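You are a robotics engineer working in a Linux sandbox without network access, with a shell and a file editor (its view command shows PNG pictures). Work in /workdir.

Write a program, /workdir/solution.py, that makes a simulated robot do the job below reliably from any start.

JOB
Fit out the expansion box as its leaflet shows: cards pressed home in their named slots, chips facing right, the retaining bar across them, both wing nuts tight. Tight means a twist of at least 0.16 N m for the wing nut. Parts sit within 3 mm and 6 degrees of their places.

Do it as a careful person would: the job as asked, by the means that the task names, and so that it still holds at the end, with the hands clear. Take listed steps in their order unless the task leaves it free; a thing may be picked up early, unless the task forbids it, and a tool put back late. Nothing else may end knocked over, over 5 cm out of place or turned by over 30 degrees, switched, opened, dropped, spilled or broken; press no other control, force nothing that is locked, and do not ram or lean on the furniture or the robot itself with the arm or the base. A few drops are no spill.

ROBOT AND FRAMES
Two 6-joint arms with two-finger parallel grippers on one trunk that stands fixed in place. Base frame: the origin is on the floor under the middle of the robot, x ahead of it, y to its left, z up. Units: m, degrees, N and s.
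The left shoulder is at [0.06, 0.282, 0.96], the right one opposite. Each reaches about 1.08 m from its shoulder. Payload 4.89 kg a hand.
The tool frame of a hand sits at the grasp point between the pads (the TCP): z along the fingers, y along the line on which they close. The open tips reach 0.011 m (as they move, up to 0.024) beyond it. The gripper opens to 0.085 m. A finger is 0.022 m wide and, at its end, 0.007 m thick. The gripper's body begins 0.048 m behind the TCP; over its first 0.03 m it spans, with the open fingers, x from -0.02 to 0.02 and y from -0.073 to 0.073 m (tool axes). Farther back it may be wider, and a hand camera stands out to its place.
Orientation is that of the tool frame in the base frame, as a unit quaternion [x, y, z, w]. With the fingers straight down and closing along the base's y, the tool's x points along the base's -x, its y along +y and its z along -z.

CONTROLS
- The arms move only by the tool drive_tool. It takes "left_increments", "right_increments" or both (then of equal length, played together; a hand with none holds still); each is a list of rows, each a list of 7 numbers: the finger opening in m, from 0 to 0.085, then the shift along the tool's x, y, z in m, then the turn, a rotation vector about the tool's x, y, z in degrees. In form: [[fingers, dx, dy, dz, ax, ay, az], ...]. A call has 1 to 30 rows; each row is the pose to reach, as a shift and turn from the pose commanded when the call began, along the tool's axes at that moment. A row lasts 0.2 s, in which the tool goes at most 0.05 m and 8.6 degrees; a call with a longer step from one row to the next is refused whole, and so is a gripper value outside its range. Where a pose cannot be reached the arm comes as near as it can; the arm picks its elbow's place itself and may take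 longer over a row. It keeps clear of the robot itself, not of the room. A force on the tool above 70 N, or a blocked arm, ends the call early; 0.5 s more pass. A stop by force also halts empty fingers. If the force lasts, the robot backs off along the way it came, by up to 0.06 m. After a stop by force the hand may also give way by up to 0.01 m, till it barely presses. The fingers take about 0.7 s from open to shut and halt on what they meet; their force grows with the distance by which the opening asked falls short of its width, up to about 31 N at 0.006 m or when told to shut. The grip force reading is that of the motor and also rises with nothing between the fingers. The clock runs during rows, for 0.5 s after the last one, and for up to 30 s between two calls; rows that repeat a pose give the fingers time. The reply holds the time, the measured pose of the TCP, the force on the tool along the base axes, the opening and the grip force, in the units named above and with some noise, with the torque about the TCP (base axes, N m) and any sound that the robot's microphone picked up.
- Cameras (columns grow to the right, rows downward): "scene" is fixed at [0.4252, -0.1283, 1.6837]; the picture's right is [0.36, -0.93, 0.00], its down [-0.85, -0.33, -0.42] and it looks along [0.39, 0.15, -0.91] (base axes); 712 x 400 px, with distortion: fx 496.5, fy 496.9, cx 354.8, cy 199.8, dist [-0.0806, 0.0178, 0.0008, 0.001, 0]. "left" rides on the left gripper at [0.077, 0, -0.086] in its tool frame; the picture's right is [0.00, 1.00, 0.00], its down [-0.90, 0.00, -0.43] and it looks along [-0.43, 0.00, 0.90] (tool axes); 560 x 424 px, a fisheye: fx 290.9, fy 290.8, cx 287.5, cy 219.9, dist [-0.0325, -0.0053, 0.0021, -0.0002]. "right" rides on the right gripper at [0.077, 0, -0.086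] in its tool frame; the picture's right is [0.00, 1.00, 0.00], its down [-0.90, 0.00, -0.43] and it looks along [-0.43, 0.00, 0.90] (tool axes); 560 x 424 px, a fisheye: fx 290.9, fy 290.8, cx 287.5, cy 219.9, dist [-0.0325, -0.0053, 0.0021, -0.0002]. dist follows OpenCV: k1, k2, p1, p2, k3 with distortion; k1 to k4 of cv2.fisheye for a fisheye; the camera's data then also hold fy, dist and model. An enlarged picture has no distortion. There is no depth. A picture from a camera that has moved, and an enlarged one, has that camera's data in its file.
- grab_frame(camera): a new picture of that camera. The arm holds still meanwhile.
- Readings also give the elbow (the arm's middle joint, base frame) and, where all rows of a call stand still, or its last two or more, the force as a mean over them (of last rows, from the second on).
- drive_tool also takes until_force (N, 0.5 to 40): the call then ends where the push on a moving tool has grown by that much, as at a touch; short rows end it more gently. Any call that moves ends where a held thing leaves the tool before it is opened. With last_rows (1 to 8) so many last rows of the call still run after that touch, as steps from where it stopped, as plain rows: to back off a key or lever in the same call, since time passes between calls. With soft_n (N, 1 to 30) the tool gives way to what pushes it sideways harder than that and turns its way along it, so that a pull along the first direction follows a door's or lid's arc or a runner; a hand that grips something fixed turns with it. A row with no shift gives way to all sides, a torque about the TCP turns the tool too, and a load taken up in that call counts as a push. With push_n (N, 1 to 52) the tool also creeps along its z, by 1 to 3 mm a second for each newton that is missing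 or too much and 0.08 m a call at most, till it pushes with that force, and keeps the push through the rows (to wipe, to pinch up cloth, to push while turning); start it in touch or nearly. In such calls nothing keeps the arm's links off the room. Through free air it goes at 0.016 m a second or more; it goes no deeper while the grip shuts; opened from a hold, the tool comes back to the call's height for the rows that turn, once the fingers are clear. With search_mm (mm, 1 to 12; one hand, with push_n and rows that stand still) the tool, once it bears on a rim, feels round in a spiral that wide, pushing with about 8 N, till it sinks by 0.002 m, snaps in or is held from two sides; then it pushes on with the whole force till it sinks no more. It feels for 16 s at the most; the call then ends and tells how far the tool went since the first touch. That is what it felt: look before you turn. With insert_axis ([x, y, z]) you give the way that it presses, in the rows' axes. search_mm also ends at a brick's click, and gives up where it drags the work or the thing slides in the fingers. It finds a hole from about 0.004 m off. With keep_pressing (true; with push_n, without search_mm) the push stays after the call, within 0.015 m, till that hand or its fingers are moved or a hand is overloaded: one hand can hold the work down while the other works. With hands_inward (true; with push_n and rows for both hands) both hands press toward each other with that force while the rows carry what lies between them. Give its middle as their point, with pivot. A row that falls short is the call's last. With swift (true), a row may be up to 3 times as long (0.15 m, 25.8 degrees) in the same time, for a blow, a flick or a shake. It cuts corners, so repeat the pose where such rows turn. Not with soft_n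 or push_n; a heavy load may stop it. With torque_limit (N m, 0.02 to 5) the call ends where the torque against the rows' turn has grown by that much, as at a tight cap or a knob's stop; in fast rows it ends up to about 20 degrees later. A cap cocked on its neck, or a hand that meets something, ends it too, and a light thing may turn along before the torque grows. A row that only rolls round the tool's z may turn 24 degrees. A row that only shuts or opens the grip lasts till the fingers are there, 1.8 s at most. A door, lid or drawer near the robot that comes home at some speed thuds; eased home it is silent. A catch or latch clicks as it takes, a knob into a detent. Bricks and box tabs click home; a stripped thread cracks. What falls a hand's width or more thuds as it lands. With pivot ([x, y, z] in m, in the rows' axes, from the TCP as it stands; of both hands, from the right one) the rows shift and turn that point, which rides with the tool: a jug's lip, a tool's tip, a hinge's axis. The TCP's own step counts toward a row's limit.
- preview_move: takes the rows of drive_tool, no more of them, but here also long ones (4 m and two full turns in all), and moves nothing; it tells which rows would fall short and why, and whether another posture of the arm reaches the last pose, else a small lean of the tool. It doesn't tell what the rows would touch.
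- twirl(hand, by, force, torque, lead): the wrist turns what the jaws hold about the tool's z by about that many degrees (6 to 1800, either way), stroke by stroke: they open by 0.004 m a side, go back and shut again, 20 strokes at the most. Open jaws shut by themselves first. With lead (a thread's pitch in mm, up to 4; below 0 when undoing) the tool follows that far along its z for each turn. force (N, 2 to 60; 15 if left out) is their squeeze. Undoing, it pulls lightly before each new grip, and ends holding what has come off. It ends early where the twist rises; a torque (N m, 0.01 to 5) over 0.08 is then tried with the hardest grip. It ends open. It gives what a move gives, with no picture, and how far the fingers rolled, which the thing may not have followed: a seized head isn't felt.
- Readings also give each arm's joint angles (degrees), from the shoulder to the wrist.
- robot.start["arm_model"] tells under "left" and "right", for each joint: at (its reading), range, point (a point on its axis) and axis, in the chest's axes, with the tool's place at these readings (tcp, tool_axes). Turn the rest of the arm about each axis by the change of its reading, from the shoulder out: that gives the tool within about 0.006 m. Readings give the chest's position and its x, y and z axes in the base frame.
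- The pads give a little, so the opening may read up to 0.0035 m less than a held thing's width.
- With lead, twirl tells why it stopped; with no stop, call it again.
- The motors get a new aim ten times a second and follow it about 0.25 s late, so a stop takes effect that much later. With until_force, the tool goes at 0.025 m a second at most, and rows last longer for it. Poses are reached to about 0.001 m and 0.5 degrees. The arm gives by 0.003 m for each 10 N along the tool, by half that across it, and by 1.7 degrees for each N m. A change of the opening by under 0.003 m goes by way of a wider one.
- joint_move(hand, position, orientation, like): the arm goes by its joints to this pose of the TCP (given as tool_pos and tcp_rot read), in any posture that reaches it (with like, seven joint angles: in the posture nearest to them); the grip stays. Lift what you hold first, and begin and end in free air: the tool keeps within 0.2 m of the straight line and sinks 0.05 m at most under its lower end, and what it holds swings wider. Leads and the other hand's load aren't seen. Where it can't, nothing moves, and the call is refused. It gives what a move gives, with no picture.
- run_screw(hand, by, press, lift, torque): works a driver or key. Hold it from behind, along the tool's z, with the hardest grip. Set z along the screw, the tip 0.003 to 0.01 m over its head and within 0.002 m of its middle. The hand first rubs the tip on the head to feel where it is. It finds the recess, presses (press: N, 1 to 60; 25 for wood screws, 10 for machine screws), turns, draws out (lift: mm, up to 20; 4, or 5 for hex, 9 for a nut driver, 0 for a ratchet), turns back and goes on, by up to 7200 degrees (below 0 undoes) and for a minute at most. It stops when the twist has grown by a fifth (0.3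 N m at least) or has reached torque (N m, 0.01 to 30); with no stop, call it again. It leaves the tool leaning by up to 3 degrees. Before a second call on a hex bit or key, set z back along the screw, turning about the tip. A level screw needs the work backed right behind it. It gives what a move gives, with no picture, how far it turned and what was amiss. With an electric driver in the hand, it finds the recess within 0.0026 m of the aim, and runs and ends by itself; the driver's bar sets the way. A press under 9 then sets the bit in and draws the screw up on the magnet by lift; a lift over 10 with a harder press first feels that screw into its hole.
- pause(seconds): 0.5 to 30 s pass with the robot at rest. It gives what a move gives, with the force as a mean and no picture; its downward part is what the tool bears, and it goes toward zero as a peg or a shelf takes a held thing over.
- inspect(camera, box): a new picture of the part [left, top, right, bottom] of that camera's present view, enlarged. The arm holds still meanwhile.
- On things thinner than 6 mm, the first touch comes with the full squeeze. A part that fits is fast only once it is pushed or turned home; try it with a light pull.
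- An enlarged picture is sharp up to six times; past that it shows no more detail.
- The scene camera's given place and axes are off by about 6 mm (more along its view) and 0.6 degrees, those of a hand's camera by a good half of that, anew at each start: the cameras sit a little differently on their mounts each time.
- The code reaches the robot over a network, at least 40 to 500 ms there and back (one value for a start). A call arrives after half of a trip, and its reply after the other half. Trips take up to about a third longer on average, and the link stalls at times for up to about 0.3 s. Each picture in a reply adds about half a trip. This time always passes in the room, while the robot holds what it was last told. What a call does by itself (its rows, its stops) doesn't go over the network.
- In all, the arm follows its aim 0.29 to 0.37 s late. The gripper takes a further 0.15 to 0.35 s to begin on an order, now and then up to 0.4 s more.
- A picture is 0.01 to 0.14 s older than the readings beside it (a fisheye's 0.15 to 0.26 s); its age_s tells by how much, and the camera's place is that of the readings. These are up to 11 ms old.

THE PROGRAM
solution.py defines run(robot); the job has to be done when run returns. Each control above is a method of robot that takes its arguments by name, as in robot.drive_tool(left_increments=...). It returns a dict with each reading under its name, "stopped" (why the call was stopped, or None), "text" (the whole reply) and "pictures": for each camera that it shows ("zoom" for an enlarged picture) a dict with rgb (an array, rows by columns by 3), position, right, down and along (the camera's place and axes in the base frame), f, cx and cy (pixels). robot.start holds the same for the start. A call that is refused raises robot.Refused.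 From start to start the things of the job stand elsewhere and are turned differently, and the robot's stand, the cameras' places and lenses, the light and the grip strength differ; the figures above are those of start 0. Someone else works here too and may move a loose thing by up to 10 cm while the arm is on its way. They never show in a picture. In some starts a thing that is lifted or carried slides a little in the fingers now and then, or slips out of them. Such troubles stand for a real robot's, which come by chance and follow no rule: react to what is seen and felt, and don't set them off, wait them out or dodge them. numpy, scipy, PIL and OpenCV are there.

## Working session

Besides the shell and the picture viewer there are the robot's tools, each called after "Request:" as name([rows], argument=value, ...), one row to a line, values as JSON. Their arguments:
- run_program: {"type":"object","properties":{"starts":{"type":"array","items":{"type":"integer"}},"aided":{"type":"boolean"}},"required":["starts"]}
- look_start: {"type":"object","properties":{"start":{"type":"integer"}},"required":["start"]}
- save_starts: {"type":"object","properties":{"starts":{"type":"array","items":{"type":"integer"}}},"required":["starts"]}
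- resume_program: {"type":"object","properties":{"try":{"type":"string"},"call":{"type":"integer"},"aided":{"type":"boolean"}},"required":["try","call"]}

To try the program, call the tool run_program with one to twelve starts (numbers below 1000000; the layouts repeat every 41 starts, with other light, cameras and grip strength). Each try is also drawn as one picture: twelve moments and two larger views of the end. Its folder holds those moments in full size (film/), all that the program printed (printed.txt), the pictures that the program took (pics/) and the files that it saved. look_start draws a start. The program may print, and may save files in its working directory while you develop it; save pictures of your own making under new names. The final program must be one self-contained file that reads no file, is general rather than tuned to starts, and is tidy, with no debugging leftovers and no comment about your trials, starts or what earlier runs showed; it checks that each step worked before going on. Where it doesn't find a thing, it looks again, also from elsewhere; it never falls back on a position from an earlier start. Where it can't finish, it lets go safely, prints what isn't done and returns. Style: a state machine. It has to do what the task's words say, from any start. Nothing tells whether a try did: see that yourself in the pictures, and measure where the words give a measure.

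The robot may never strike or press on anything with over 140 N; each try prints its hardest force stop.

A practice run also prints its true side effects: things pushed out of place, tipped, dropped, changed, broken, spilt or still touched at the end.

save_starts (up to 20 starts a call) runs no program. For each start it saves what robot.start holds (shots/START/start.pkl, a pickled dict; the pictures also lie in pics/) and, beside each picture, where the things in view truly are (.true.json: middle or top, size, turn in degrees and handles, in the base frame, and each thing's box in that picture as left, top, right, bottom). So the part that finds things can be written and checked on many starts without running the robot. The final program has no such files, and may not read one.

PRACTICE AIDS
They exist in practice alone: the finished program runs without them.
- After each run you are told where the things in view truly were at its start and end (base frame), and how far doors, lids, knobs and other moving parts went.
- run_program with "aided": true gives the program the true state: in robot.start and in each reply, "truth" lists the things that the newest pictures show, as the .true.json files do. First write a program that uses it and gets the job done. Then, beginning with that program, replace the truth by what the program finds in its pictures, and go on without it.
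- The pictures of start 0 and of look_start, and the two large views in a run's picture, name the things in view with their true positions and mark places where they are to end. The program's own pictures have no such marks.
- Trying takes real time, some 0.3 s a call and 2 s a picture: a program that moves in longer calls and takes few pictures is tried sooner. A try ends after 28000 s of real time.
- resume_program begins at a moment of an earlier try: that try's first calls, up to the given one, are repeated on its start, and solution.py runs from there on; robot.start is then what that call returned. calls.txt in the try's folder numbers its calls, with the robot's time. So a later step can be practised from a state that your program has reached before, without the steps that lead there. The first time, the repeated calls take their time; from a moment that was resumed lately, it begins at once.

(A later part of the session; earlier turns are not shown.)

```bash
cd /workdir/dev; cat src/e_vision.py src/f_find.py
```

```text
# ------------------------------------------------------------------------------------- pictures

def fisheye_radius(lens, angle):
    return angle * (1 + sum(k * angle ** (2 * i + 2) for i, k in enumerate(lens["dist"])))


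def project(lens, points):
    """Pixel places of points given in a camera's frame."""
    if lens.get("model") == "fisheye":
        radius = np.maximum(np.hypot(points[..., :1], points[..., 1:2]), 1e-9)
        flat = points[..., :2] * fisheye_radius(lens, np.arctan2(radius, points[..., 2:])) / radius
    else:
        flat = points[..., :2] / np.maximum(points[..., 2:], 1e-6)
    return flat * np.float32([lens["f"], lens.get("fy", lens["f"])]) + np.float32([lens["cx"], lens["cy"]]) - 0.5


def likeness(tints, colour, palest=0.7):
    """From 0 to 1: how well tints match a colour, which may be somewhat paler or deeper."""
    colour = np.float32(colour)
    depth = np.clip((tints * colour).sum(-1) / (colour * colour).sum(-1), palest, 1.4)
    return np.exp(-((tints - depth[..., None] * colour) ** 2).sum(-1) / 0.05 ** 2)


class View:
    """A picture from a hand's camera, with the pose of that hand."""

    def __init__(self, arm, picture, cast=1):
        self.arm, self.lens = arm, picture
        self.image = cv2.GaussianBlur(picture["rgb"].astype(np.float32) * arm.balance * cast, (0, 0), 0.7)
        self.size = np.array(self.image.shape[1::-1])
        axes = np.array([picture["right"], picture["down"], picture["along"]]).T
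        self.tool = pose(arm.tool[:3, 3])
        self.tool[:3, :3] = Rotation.from_matrix(axes @ CAMERA_MOUNT[:3, :3].T).as_matrix()
        self.hands = [(owner.tool, hand_solids(owner.width)) for owner in (arm, arm.partner)]

    @property
    def camera(self):
        return self.tool @ self.arm.mount

    @property
    def eye(self):
        return self.camera[:3, 3]

    @cached_property
    def tints(self):
        return (self.image + 3) / (self.image + 3).sum(2, keepdims=True) - np.float32(1 / 3)

    @cached_property
    def faintest(self):
        """The least rise in level from pixel to pixel that stands out of the grain."""
        return max(1.2, 2.2 * np.median(norm(np.diff(self.image, axis=0), axis=2)))

    @cached_property
    def edge_gaps(self):
        """For each of eight directions, how far every pixel is from an edge that runs that way."""
        smooth = cv2.GaussianBlur(self.image, (0, 0), 0.8)
        dx, dy = (cv2.Sobel(smooth, cv2.CV_32F, *order) for order in ((1, 0), (0, 1)))
        edges = cv2.Canny(dx.astype(np.int16), dy.astype(np.int16), 5 * self.faintest, 9 * self.faintest,
                          L2gradient=True) > 0
        runs = np.arctan2((2 * dx * dy).sum(2), (dx * dx - dy * dy).sum(2)) * 4 / np.pi + 4
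        return np.stack([cv2.distanceTransform(np.uint8(~(edges & ((runs - k + 0.9) % 8 < 1.8))), cv2.DIST_L2, 3)
                         for k in range(8)])

    def pixels(self, points):
        return project(self.lens, put(inv(self.camera), points))

    def rays(self, pixels):
        """Directions in which pixels look."""
        lens = self.lens
        flat = (pixels + 0.5 - (lens["cx"], lens["cy"])) / (lens["f"], lens.get("fy", lens["f"]))
        radius = np.maximum(norm(flat, axis=1, keepdims=True), 1e-9)
        angle = np.arctan(radius)
        if lens.get("model") == "fisheye":
            angles = np.linspace(0, 1.5, 200)
            angle = np.interp(radius, fisheye_radius(lens, angles), angles)
        return np.c_[flat / radius * np.sin(angle), np.cos(angle)] @ self.camera[:3, :3].T

    def at_height(self, pixels, height):
        rays = self.rays(pixels)
        return self.eye + rays * (height - self.eye[2]) / np.minimum(rays[:, 2:], -1e-3)

    def colours(self, pixels):
        """The picture at an array of pixel places with two leading axes."""
        return cv2.remap(self.image, pixels.astype(np.float32), None, cv2.INTER_LINEAR,
                         borderMode=cv2.BORDER_REPLICATE)

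    def index(self, pixels):
        """Rows and columns of the nearest pixels."""
        return tuple(np.clip(pixels[..., k] + 0.5, 0, self.size[k] - 1).astype(np.int32) for k in (1, 0))

    def inside(self, pixels):
        return ((pixels > 3) & (pixels < self.size - 4)).all(-1)

    def shows(self, points, blockers=()):
        seen = self.inside(self.pixels(points))
        for frame, solids in [*self.hands, *blockers]:
            local = inv(frame)
            seen &= ~hidden(put(local, self.eye), put(local, points), solids)
        return seen

    def match(self, points, colours, blockers):
        """For those of the points that are in sight, how well they show their colours."""
        return likeness(self.tints[self.index(self.pixels(points))], colours, 0.5)[self.shows(points, blockers)]


# --------------------------------------------------------------------------------- fitting models

def misfit(view, edges, spots, places, tolerance):
    """For each of many poses, from 0 to 1: how far the picture is from showing the edges and colours."""
    local = (inv(view.camera) @ places).astype(np.float32)
    turns, shifts = local[:, :3, :3].transpose(0, 2, 1), local[:, None, :3, 3]
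    costs = []
    if len(edges):
        edges = edges[::len(edges) // 110 + 1].astype(np.float32)
        points = edges[:, 0] @ turns + shifts
        pixels = project(view.lens, points)
        run = project(view.lens, points + 0.001 * edges[:, 1] @ turns) - pixels
        ways = np.round(np.arctan2(run[..., 1], run[..., 0]) * 8 / np.pi).astype(np.int32) % 8
        eyes = -(turns @ local[:, :3, 3:])[..., 0]
        facing = np.maximum(*(eyes @ edges[:, k].T - (edges[:, 0] * edges[:, k]).sum(1) for k in (2, 3))) > 0
        limit = np.maximum(tolerance * view.lens["f"] / norm(shifts, axis=2), 2)
        gaps = np.minimum(view.edge_gaps[(ways, *view.index(pixels))] / limit, 1)
        costs.append((np.where(view.inside(pixels), gaps, 0.7) * facing).sum(1) / np.maximum(facing.sum(1), 1))
    if len(spots):
        pixels = project(view.lens, spots[:, 0].astype(np.float32) @ turns + shifts)
        match = likeness(view.tints[view.index(pixels)], spots[:, 1], 0.5)
        costs.append(1 - (match * view.inside(pixels)).mean(1))
    return np.mean(costs, axis=0) if costs else np.ones(len(places))


def scatter(places, spread, count, generator):
    """So many poses near the given ones. A spread is three shifts and three turns, in the pose's frame."""
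    offsets = generator.uniform(-1, 1, (count, 6)) * spread
    steps = np.tile(np.eye(4), (count, 1, 1))
    steps[:, :3, :3] = Rotation.from_rotvec(offsets[:, 3:], degrees=True).as_matrix()
    steps[:, :3, 3] = offsets[:, :3]
    return places[np.arange(count) % len(places)] @ steps


def sliding(place, shift, turn):
    """The spread of a thing that may have slid and turned on what it lies on."""
    upward = place[2, :3] ** 2
    return (*(0.0005 + shift * (1 - upward)), *(0.4 + turn * upward))


def narrow_down(sights, places, spread, tolerance, rounds=3):
    """Keeps the poses that fit best and tries new ones ever closer to them. A sight is a view with
    the edges and spots to look for in it. Returns the poses, best first, and their misfits."""
    generator = np.random.default_rng(0)
    for step in range(rounds + 1):
        costs = np.mean([misfit(*sight, places, tolerance) for sight in sights], axis=0)
        best = np.argsort(costs)[:30]
        if step == rounds:
            return places[best], costs[best]
        places = np.concatenate([places[best], scatter(places[best], spread, 1200, generator)])
        spread, tolerance = np.multiply(spread, 0.5), max(0.6 * tolerance, 0.001)


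def visible(view, model, place, blockers):
    """The model's edge samples that a view should show."""
    edges = model.edges
    sight = put(inv(place), view.eye) - edges[:, 0]
    sight /= norm(sight, axis=1, keepdims=True)
    facing = (edges[:, 2:] * sight[:, None]).sum(2).max(1) > 0.02
    across = np.abs((edges[:, 1] * sight).sum(1)) < 0.997
    return edges[facing & across & view.shows(put(place, edges[:, 0]), [(place, model.solids), *blockers])]


def find_edges(view, edges, place, reach):
    """Looks across each edge sample for the edge in the picture. Returns a function that gives, for
    any pose, how far the samples that found one are from it, in metres."""
    points = put(place, edges[:, 0])
    pixels = view.pixels(points)
    run = view.pixels(put(place, edges[:, 0] + 1e-4 * edges[:, 1])) - pixels
    run /= norm(run, axis=1, keepdims=True)
    across = run[:, ::-1] * (1, -1)
    scale = np.median(norm(points - view.eye, axis=1)) / view.lens["f"]
    reach = max(reach / scale, 1.5)
    steps = np.arange(-int(2 * reach) - 4, int(2 * reach) + 5) / 2
    lines = pixels[:, None] + steps[:, None] * across[:, None]
    profiles = np.mean([view.colours(lines + k * run[:, None]) for k in (-2, -1, 0, 1, 2)], axis=0)
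    rise = norm(profiles[:, 4:] - profiles[:, :-4], axis=2) / 2
    before, here, after, steps = rise[:, :-2], rise[:, 1:-1], rise[:, 2:], steps[3:-3]
    peaks = (here >= before) & (here > after) & (here > view.faintest)
    choice = (peaks * np.sqrt(here) * np.exp(-(steps / reach) ** 2)).argmax(1)
    rows = np.flatnonzero(peaks.any(1))
    before, here, after = (a[rows, choice[rows]] for a in (before, here, after))
    offsets = steps[choice[rows]] + 0.25 * (before - after) / (before - 2 * here + after)
    found = (pixels[rows] * across[rows]).sum(1) + offsets
    return lambda at: ((view.pixels(put(at, edges[rows, 0])) * across[rows]).sum(1) - found) * scale


def adjust(errors, start, spread, width):
    """Least squares for offsets that are expected within a spread; errors over the width count little."""
    spread = np.asarray(spread, float)
    shares = np.divide(start, spread, out=np.zeros(len(spread)), where=spread > 0)
    for _ in range(4):
        now = errors(shares * spread)
        slopes = np.array([errors((shares + 1e-3 * unit) * spread) - now for unit in np.eye(len(spread))]) / 1e-3
        weighted = slopes / (1 + (now / width) ** 2) * 8 / max(len(now), 1) / 0.0002 ** 2
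        shares -= np.linalg.solve(weighted @ slopes.T + np.eye(len(spread)), weighted @ now + shares)
    return shares * spread


def locate(views, model, guess, spread, blockers=()):
    """The pose near a guess in which a model fits the views, and how far they bear it out, from 0 to 1."""
    def sights(place):
        found = [(view, visible(view, model, place, blockers),
                  model.spots[view.shows(put(place, model.spots[:, 0]), blockers)]) for view in views]
        return [sight for sight in found if len(sight[1]) > 10]

    def moved(offsets):
        return guess @ pose(offsets[:3], offsets[3:])

    def searched(start, scope, tolerance):
        places = scatter(start[None], scope, 2500, np.random.default_rng(0))
        return narrow_down(sights(start), places, np.multiply(scope, 0.25), tolerance)[0][0] if sights(start) else start

    def refined(start):
        offsets = np.r_[(inv(guess) @ start)[:3, 3], turn_of(inv(guess) @ start)]
        for reach in (0.0014, 0.0009, 0.0007):
            seen = sights(moved(offsets))
            if not seen:
                return guess, 0.0
            gauges = [find_edges(view, edges, moved(offsets), reach) for view, edges, _ in seen]
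            offsets = adjust(lambda o: np.concatenate([gauge(moved(o)) for gauge in gauges]), offsets, spread, reach / 3)
        place = moved(offsets)
        borne_out = sum((np.abs(gauge(place)) < 0.0005).sum() for gauge in gauges) / sum(len(sight[1]) for sight in seen)
        spots = put(place, model.spots[:, 0])
        match = np.concatenate([view.match(spots, model.spots[:, 1], blockers) for view in views])
        return place, borne_out * (min(match.mean() / 0.4, 1) if len(match) else 1)

    fits = [refined(guess), refined(searched(guess, spread, max(max(spread[:3]) / 3, 0.0015)))]
    if fits[1][1] < 0.95 and max(spread[:3]) > 0.004:
        fits.append(refined(searched(fits[1][0], np.minimum(spread, (0.004, 0.004, 0.004, 2, 2, 2)), 0.001)))
    return max(fits, key=lambda fit: fit[1])


def bar_ends(views, model, place, blockers):
    """How far the views bear out a bar's ends and holes; its long edges alone fit along any straight line."""
    shares = []
    for side in (1, -1):
        end = replace(model, edges=model.edges[(np.abs(model.edges[:, 1, 0]) < 0.99) & (side * model.edges[:, 0, 0] > 0)])
        seen = [(view, visible(view, end, place, blockers)) for view in views]
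        misses = [find_edges(view, edges, place, 0.0007)(place) for view, edges in seen if len(edges)]
        shares.append((sum((np.abs(miss) < 0.0005).sum() for miss in misses) + 0.5)
                      / (sum(len(edges) for _, edges in seen) + 2))
    return np.mean(shares)


def calibrate_camera(views, guess, blockers):
    """Finds how a hand's camera really sits, from views of the box. Returns the box's pose."""
    arm = views[0].arm
    fits = [(view, *locate([view], BOX, guess, (0.012, 0.012, 0.012, 1, 1, 3), blockers)) for view in views]
    fits = [(view, place) for view, place, share in fits if share > BOX.trust]
    if len(fits) < 4:
        raise Trouble(f"the {arm.name} camera does not see the box well enough")

    def errors(offsets):
        arm.mount = CAMERA_MOUNT @ pose(offsets[6:9], offsets[9:])
        return np.concatenate([gauge(guess @ level(offsets[:3], offsets[5])) for gauge in gauges])

    offsets, spread = np.zeros(12), (0.05, 0.05, 0.05, 0, 0, 10, 0.02, 0.02, 0.02, 3, 3, 3)
    for width in (0.01, 0.0004, 0.0002):
        gauges = [find_edges(view, visible(view, BOX, place, blockers), place, 0.0008) for view, place in fits]
        offsets = adjust(errors, offsets, spread, width)
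        left, box = np.median(np.abs(errors(offsets))), guess @ level(offsets[:3], offsets[5])
        fits = [(view, box) for view, _ in fits]
    if left > 0.0004:
        raise Trouble(f"the views of the {arm.name} camera do not agree")
    return box


# --------------------------------------------------------------------------------- finding things

def places_at(points, yaws, rest=np.eye(4)):
    """A pose, turned by each of the yaws and set at each of the points."""
    places = np.tile([level((0, 0, 0), yaw) @ rest for yaw in yaws], (len(points), 1, 1, 1))
    places[:, :, :3, 3] += np.reshape(points, (-1, 1, 3))
    return places.reshape(-1, 4, 4)


def seeds(view, colour, height, spacing, blockers=()):
    """Points at a height, spaced on a grid, where the view shows a colour."""
    rows, columns = np.nonzero(likeness(view.tints, colour, 0.6) > 0.55)
    points = view.at_height(np.c_[columns, rows], height)
    points = points[norm(points - view.eye, axis=1) < 0.9]
    points = points[np.unique(np.round(points[:, :2] / spacing) @ (1, 10000), return_index=True)[1]]
    return points[view.shows(points, blockers)] if len(points) else points


def hunt(view, model, places, spread, count=3):
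    """Of many poses, the few that fit best and lie apart, each refined. Returns (misfit, pose), best first."""
    tolerance = 1.5 * spread[0]
    if len(model.spots):
        places = places[np.argsort(misfit(view, (), model.spots, places, tolerance))[:6000]]
    costs = misfit(view, model.edges, model.spots, places, tolerance)
    found = []
    while len(found) < count and len(places):
        near = norm(places[:, :3, 3] - places[costs.argmin(), :3, 3], axis=1) < 0.02
        best, fits = narrow_down([(view, model.edges, model.spots)], places[near], spread, tolerance)
        found.append((fits[0], best[0]))
        places, costs = places[~near], costs[~near]
    return sorted(found, key=RANK)


def hunt_box(view, before=None):
    """Tries the box wherever its green board may show, and around where it stood before."""
    points = seeds(view, GREEN, TABLE_HEIGHT + MAIN_BOARD, 0.006)
    places = places_at(points, range(0, 360, 5), pose((0.018, 0, -MAIN_BOARD)))
    if before is not None:
        grid = [(x, y, 0) for x, y in itertools.product(np.linspace(-0.06, 0.06, 21), repeat=2)]
        places = np.concatenate([places, before @ places_at(grid, range(-30, 31, 4))])
    return hunt(view, BOX, places, (0.004, 0.004, 0.004, 0, 0, 3))


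def hunt_card(view, card, table, blockers):
    points = seeds(view, card.spots[0, 1], table + CARD_IN_HOLDER, 0.004, blockers)
    return hunt(view, card, places_at(points, range(0, 180, 6), pose((0.0045, 0, 0))), (0.003, 0.003, 0.001, 0, 0, 3))


def hunt_bar(view, bar, table, blockers):
    flanks = patch(WOOD, np.linspace(-0.12, 0.12, 9), (-0.02, 0.02), -BAR_THICKNESS)
    points = seeds(view, STEEL, table + BAR_ON_REST, 0.007, blockers)
    return hunt(view, replace(bar, spots=np.concatenate([bar.spots, flanks])), places_at(points, range(0, 180, 3)),
                (0.004, 0.004, 0.001, 0, 0, 1.5), 2)


def hunt_specks(view, table, blockers):
    """Small steel things on the wood. Returns (misfit, pose) like the other hunts, but with no turn."""
    steel = np.uint8(likeness(view.tints, STEEL, 0.6) > 0.45)
    count, labels, _, middles = cv2.connectedComponentsWithStats(cv2.dilate(steel, np.ones((5, 5))))
    areas = np.bincount(labels[steel > 0], minlength=count)
    found = []
    for point, area in zip(view.at_height(middles[1:], table + HUB_HEIGHT), areas[1:]):
        area = area * (norm(point - view.eye) / view.lens["f"]) ** 2
        if 1e-5 < area < 5e-4 and norm(point - view.eye) < 0.8 and view.shows(point[None], blockers)[0]:
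            wood = view.match(point + [0.026 * direction(yaw) for yaw in range(0, 360, 15)], WOOD, ())
            found.append((1 - wood.sum() / 24 * min(area / 6e-5, 1), pose(point - UP * HUB_HEIGHT)))
    return sorted(found, key=RANK)[:4]


def hunt_nut(view, nut, point):
    grid = [point + (x, y, 0) for x, y in itertools.product(np.linspace(-0.018, 0.018, 19), repeat=2)]
    return hunt(view, nut, places_at(grid, range(0, 180, 10)), (0.0012, 0.0012, 0, 0, 0, 5), 1)


def triangulate(views):
    """Points in space for the corners that the first view shares with the others."""
    greys = [cv2.cvtColor(view.lens["rgb"], cv2.COLOR_RGB2GRAY) for view in views]
    tracks = [cv2.goodFeaturesToTrack(greys[0], 2000, 0.005, 4)[:, 0]]
    rough = views[0].eye + 0.45 * views[0].rays(tracks[0])
    for view, grey in zip(views[1:], greys[1:]):
        tracks.append(cv2.calcOpticalFlowPyrLK(greys[0], grey, tracks[0], np.float32(view.pixels(rough)),
                                               winSize=(13, 13), maxLevel=2, flags=cv2.OPTFLOW_USE_INITIAL_FLOW)[0])
    rays = [view.rays(track) for view, track in zip(views, tracks)]
    across = [np.eye(3) - ray[:, :, None] * ray[:, None] for ray in rays]
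    points = (inv(sum(across) + 1e-9 * np.eye(3)) @ sum(a @ view.eye for a, view in zip(across, views))[..., None])[..., 0]
    misses = np.max([norm(view.pixels(points) - track, axis=1) for view, track in zip(views, tracks)], axis=0)
    return points[(misses < 0.7) & views[0].shows(points)]


def find_leaflet(views, box):
    """The leaflet's pose (origin under its middle, z up, y away from the robot), its half width, and
    its top edge (how far back, how high); None if the views show no board that stands up."""
    points = triangulate(views) - box[:3, 3]
    points = points[(norm(points[:, :2], axis=1) < 0.48) & (points[:, 2] > 0.04) & (points[:, 2] < 0.5)]
    if len(points) < 40:
        return None
    trios = points[np.random.default_rng(0).integers(len(points), size=(3, 1000))]
    normals = np.cross(trios[1] - trios[0], trios[2] - trios[0])
    normals /= norm(normals, axis=1, keepdims=True) + 1e-12
    near = (np.abs(((points[:, None] - trios[0]) * normals).sum(2)) < 0.008) & (np.abs(normals[:, 2]) < 0.7) \
        & (norm(normals, axis=1) > 0.5)
    board = points[near[:, near.sum(0).argmax()]]
    if len(board) < 40 or np.ptp(board[:, 2]) < 0.1:
        return None
    normal = np.linalg.svd(board - board.mean(0), full_matrices=False)[2][2]
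    frame = level((0, 0, 0), heading(normal * np.sign(normal @ direction(heading(box[:3, 3])))) - 90)
    x, y, z = put(inv(frame), board).T
    slope, foot = np.polyfit(z, y, 1)
    left, right = np.sort(x)[[1, -2]]
    top = np.sort(z)[-2] + 0.012
    return pose(box[:3, 3]) @ frame @ pose(((left + right) / 2, foot, 0)), (right - left) / 2 + 0.015, slope * top, top


def find_back_edge(views, leaflet, blockers):
    """The middle of the table's back edge, as a pose with y away from the robot; None if it is not seen."""
    xs, ys = np.arange(-0.6, 0.6, 0.01), np.arange(0.02, 0.2, 0.002)
    grid, marks = put(leaflet, patch(WOOD, xs, ys, 0)[:, 0]), []
    for view in views:
        warmth = view.tints[view.index(view.pixels(grid))] @ (1, 0, -1)
        for x, row in zip(xs, np.where(view.shows(grid, blockers), warmth, np.nan).reshape(len(xs), -1)):
            fall = np.nan_to_num(np.convolve(row, np.repeat((-1, 1), 8) / 8, "valid"))
            marks += [(x, ys[fall.argmax() + 8])] * int(fall.max() > 0.08)
    if len(marks) < 30:
        return None
    x, y = np.transpose(marks)
    slope, offset = max(itertools.product(np.linspace(-0.1, 0.1, 41), ys),
                        key=lambda line: np.exp(-((y - line[0] * x - line[1]) / 0.004) ** 2).sum())
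    return leaflet @ level((0, offset, 0), np.degrees(slope))


def white_balance(views, box):
    """Gains that turn the cream of the box's ledge white."""
    ledge = put(box, patch(STEEL, (-0.108, -0.1, 0.1, 0.108), (-0.074, -0.068), RIM)[:, 0])
    cream = np.median(np.vstack([view.colours(view.pixels(ledge)[None])[0][view.shows(ledge)] for view in views]), 0)
    return np.float32(cream.mean() / cream)


def chip_side(views, place, blockers):
    """Above 0 where the chips of a card face its +x, below 0 where they face away: they make a face busy."""
    votes = 0.0
    for view in views:
        eye = put(inv(place), view.eye) + 0.04 * UP
        face = put(place, [(np.sign(eye[0]) * 0.001, y, z) for y in np.linspace(-0.042, 0.042, 40)
                           for z in np.linspace(-0.06, -0.022, 20)])
        pixels, seen = view.pixels(face), view.shows(face, [(place, CARD_SOLIDS), *blockers])
        levels = np.where(seen, np.log(view.colours(pixels[None])[0].sum(1) + 10), np.nan).reshape(40, 20)
        steps = np.abs(np.r_[np.diff(levels, axis=0).ravel(), np.diff(levels, axis=1).ravel()])
        if abs(eye[0]) > 0.18 * norm(eye) and np.isfinite(steps).sum() > 300:
            edgy = max((view.edge_gaps.min(0)[view.index(pixels[seen])] < 1.5).mean(), 0.1)
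            votes += np.sign(eye[0]) * (np.log(np.nanpercentile(steps, 75) / 0.11) + np.log(edgy / 0.23))
    return votes
```

```bash
cd /workdir/dev; cat src/f_loose.py; awk 'length>120{print FILENAME": "FNR": "length}' src/*.py
```

```text
# ------------------------------------------------------------------------- finding what has fallen

# Ways to lie on the table in which steel shows little of itself: model, roll, and how far to search round a rough fit.
FAINT_RESTS = {BAR: [(LOOSE_BAR, 0, 0.015, 2), (BAR_ON_EDGE, 90, 0.015, 2)],
               NUT: [(LOOSE_NUT, 0, 0.006, 90), (LOOSE_NUT, 180, 0.006, 90)]}


class Clue:
    """What a view says about where a part of some colour may be, given the things that are known.
    Of those, look-alikes may show that colour themselves."""

    def __init__(self, view, colour, things, lookalikes):
        self.view = view
        rows, columns = np.mgrid[2:view.size[1]:4, 2:view.size[0]:4]
        rays = view.rays(np.c_[columns.ravel(), rows.ravel()])
        self.depth, lookalike = (
            cv2.resize(np.min([entry(put(inv(frame), view.eye), rays @ frame[:3, :3], solids)
                               for frame, solids in group], axis=0).reshape(rows.shape),
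                       tuple(view.size), interpolation=cv2.INTER_NEAREST)
            for group in ([*view.hands, *things, *lookalikes], lookalikes))
        if colour == STEEL:
            sure = np.zeros(self.depth.shape, bool)
            likely = (likeness(view.tints, STEEL, 0.6) > 0.45) & (view.image.mean(2) > 0.55 * np.median(view.image))
        else:
            hue = np.divide(colour, norm(colour))
            strength = view.tints @ hue * (view.tints @ hue > 0.79 * norm(view.tints, axis=2))
            sure, likely = (cv2.morphologyEx(np.uint8(cv2.medianBlur(np.float32(strength), 5) > least), cv2.MORPH_CLOSE, np.ones((15, 15))) > 0
                            for least in (1.0 * norm(colour), max(0.4 * norm(colour), 1.75 * hue @ WOOD)))
        self.support = np.float32(np.where(sure | likely & (lookalike > self.depth), 1, np.where(likely, 0.1, -0.6)))

    def blobs(self, area):
        """Where the colour shows on at least a tenth of an area: points on what is behind, the nearest in size first."""
        mask = cv2.morphologyEx(np.uint8((self.support == 1) & (self.depth > 0.17) & (self.depth < 0.8)),
                                cv2.MORPH_OPEN, np.ones((3, 3)))
        count, labels = cv2.connectedComponents(cv2.dilate(mask, np.ones((15, 15))))
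        found = []
        for label in range(1, count):
            rows, columns = np.nonzero((labels == label) & (mask > 0))
            depth = np.percentile(self.depth[rows, columns], 20)
            share = len(rows) * (depth / self.view.lens["f"]) ** 2 / area
            if 0.1 < share < 3:
                ray = self.view.rays(np.array([[columns.mean(), rows.mean()]]))[0]
                found.append((abs(np.log(share / 0.7)), self.view.eye + depth * ray))
        return [point for _, point in sorted(found, key=RANK)]

    def backing(self, points):
        """Up to 1 where points (in the camera's frame) show the colour, 0 where hidden, else below 0."""
        pixels = project(self.view.lens, points)
        index = self.view.index(pixels)
        return self.support[index] * (self.view.inside(pixels) & (norm(points, axis=-1) < self.depth[index] + 0.003))

    def cover(self, grains, places):
        """For each of many poses, the solid angle that it accounts for, less that which speaks against it."""
        local = (inv(self.view.camera) @ places).astype(np.float32)
        points = np.float32(grains[:, 0]) @ local[:, :3, :3].transpose(0, 2, 1) + local[:, None, :3, 3]
        middles = points.mean(1, keepdims=True)
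        sights = np.abs(middles @ local[:, :3, :3])[:, 0] / norm(middles, axis=2) ** 3
        return (self.backing(points) * (sights @ grains[:, 1].T)).sum(1)


def hunt_loose(clues, shape, point, reach):
    """Poses near a point, turned any way, that account for what the clues show; the best first."""
    generator = np.random.default_rng(0)
    size, back = shape.radius, pose(-shape.middle)
    points = point + generator.uniform(-reach, reach, (60000, 3))
    points = points[np.argsort(-sum(clue.backing(put(inv(clue.view.camera), points)) for clue in clues))[:1500]]
    places = np.tile(np.eye(4), (24000, 1, 1))
    places[:, :3, :3] = Rotation.random(len(places), random_state=0).as_matrix()
    places[:, :3, 3] = np.resize(points, (len(places), 3))

    def worth(places, tolerance=None):
        total = sum(clue.cover(shape.grains, places @ back) * norm(point - clue.view.eye) ** 2 for clue in clues) / shape.area
        return total - sum(misfit(clue.view, shape.loose.edges, (), places @ back, tolerance) for clue in clues if tolerance)

    def apart(places, worths, count):
        marks, kept = 0.7 * size * places[:, :3, :3] + places[:, :3, 3:], []
        for k in np.argsort(-worths)[:2000]:
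            if len(kept) < count and (np.abs(marks[kept] - marks[k]).max((1, 2)) > 0.12 * size).all():
                kept.append(k)
        return places[kept]

    places = apart(places, worth(places), 300)
    for step, (count, brood) in enumerate(((200, 16), (100, 20), (50, 30), (12, 40), (30, 40), (20, 50), (10, 70), (5, 90))):
        if step == 4:
            places = np.concatenate([places @ pose(turn=(roll, 0, 0)) @ level((0, 0, 0), yaw)
                                     for roll in (0, 90, 180, 270) for yaw in (0, 180)])
        turn = (20, 14, 9, 6, 8, 5, 3, 1.5)[step]
        spread = (*np.radians(turn) * np.maximum(shape.half, min(size, 0.04)), turn, turn, turn)
        young = np.concatenate([places, scatter(places, spread, brood * len(places), generator)])
        worths = worth(young, 0.003 if step >= 4 else None).reshape(-1, len(places))
        places = apart(young[worths.argmax(0) * len(places) + np.arange(len(places))], worths.max(0), count)
    return places @ back


def locate_loose(clues, shape, point, blockers, table):
    """The best fit of a part that lies anyhow near a point: how far the views bear it out, and its pose."""
    views = [clue.view for clue in clues]

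    def rated(guess, model=shape.loose, spread=(*np.maximum(shape.half / 12, 0.003), *[0.2 / shape.radius + 1] * 3)):
        place, share = locate(views, model, guess, spread, blockers)
        cover = np.mean([clue.cover(shape.grains, place[None])[0] * norm(point - clue.view.eye) ** 2 for clue in clues])
        plain = cover > 0.06 * shape.area or shape is NUT and share > 0.88
        if not plain or put(place, shape.points)[:, 2].min() < table - 0.004:
            return 0.0, place
        if shape is CARD:
            share += 0.03 * np.clip(chip_side(views, place, blockers), -2, 2)
        if shape is BAR:
            share *= min(bar_ends(views, model, place, blockers) / 0.44, 1)
        return share + shape.loose.trust - model.trust, place

    options = [rated(guess) for guess in hunt_loose(clues, shape, point, shape.radius + 0.02)]
    best = max(options, key=RANK)[1]
    options += [rated(best @ level((0, 0, 0), yaw)) for yaw in (0, 180)]
    for model, roll, shift, turn in FAINT_RESTS.get(shape, ()):
        guess = level((0, 0, 0), heading(best[:3, 0])) @ pose(turn=(roll, 0, 0)) @ pose(-shape.middle)
        guess = shifted(guess, (*put(best, shape.middle)[:2], table - put(guess, shape.loose.edges[:, 0])[:, 2].min()))
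        options.append(rated(guess, model, sliding(guess, shift, turn)))
    share, place = max(options, key=RANK)
    if shape is BAR and tilt(place) > 100:
        place = place @ pose((0, 0, -BAR_THICKNESS), (180, 0, 0))
    return share, place
src/c_parts.py: 73: 128
src/e_vision.py: 228: 121
src/e_vision.py: 230: 121
src/e_vision.py: 245: 122
src/f_find.py: 87: 123
src/f_loose.py: 29: 143
src/f_loose.py: 34: 121
src/f_loose.py: 74: 126
src/f_loose.py: 75: 125
src/f_loose.py: 85: 125
src/h_looks.py: 125: 122
src/h_looks.py: 135: 122
src/h_looks.py: 213: 129
src/i_plans.py: 121: 126
src/i_plans.py: 138: 128
src/i_plans.py: 140: 122
src/i_plans.py: 142: 136
src/j_job.py: 85: 122
src/j_job.py: 113: 121
src/j_job.py: 231: 121
src/j_job.py: 282: 121
```

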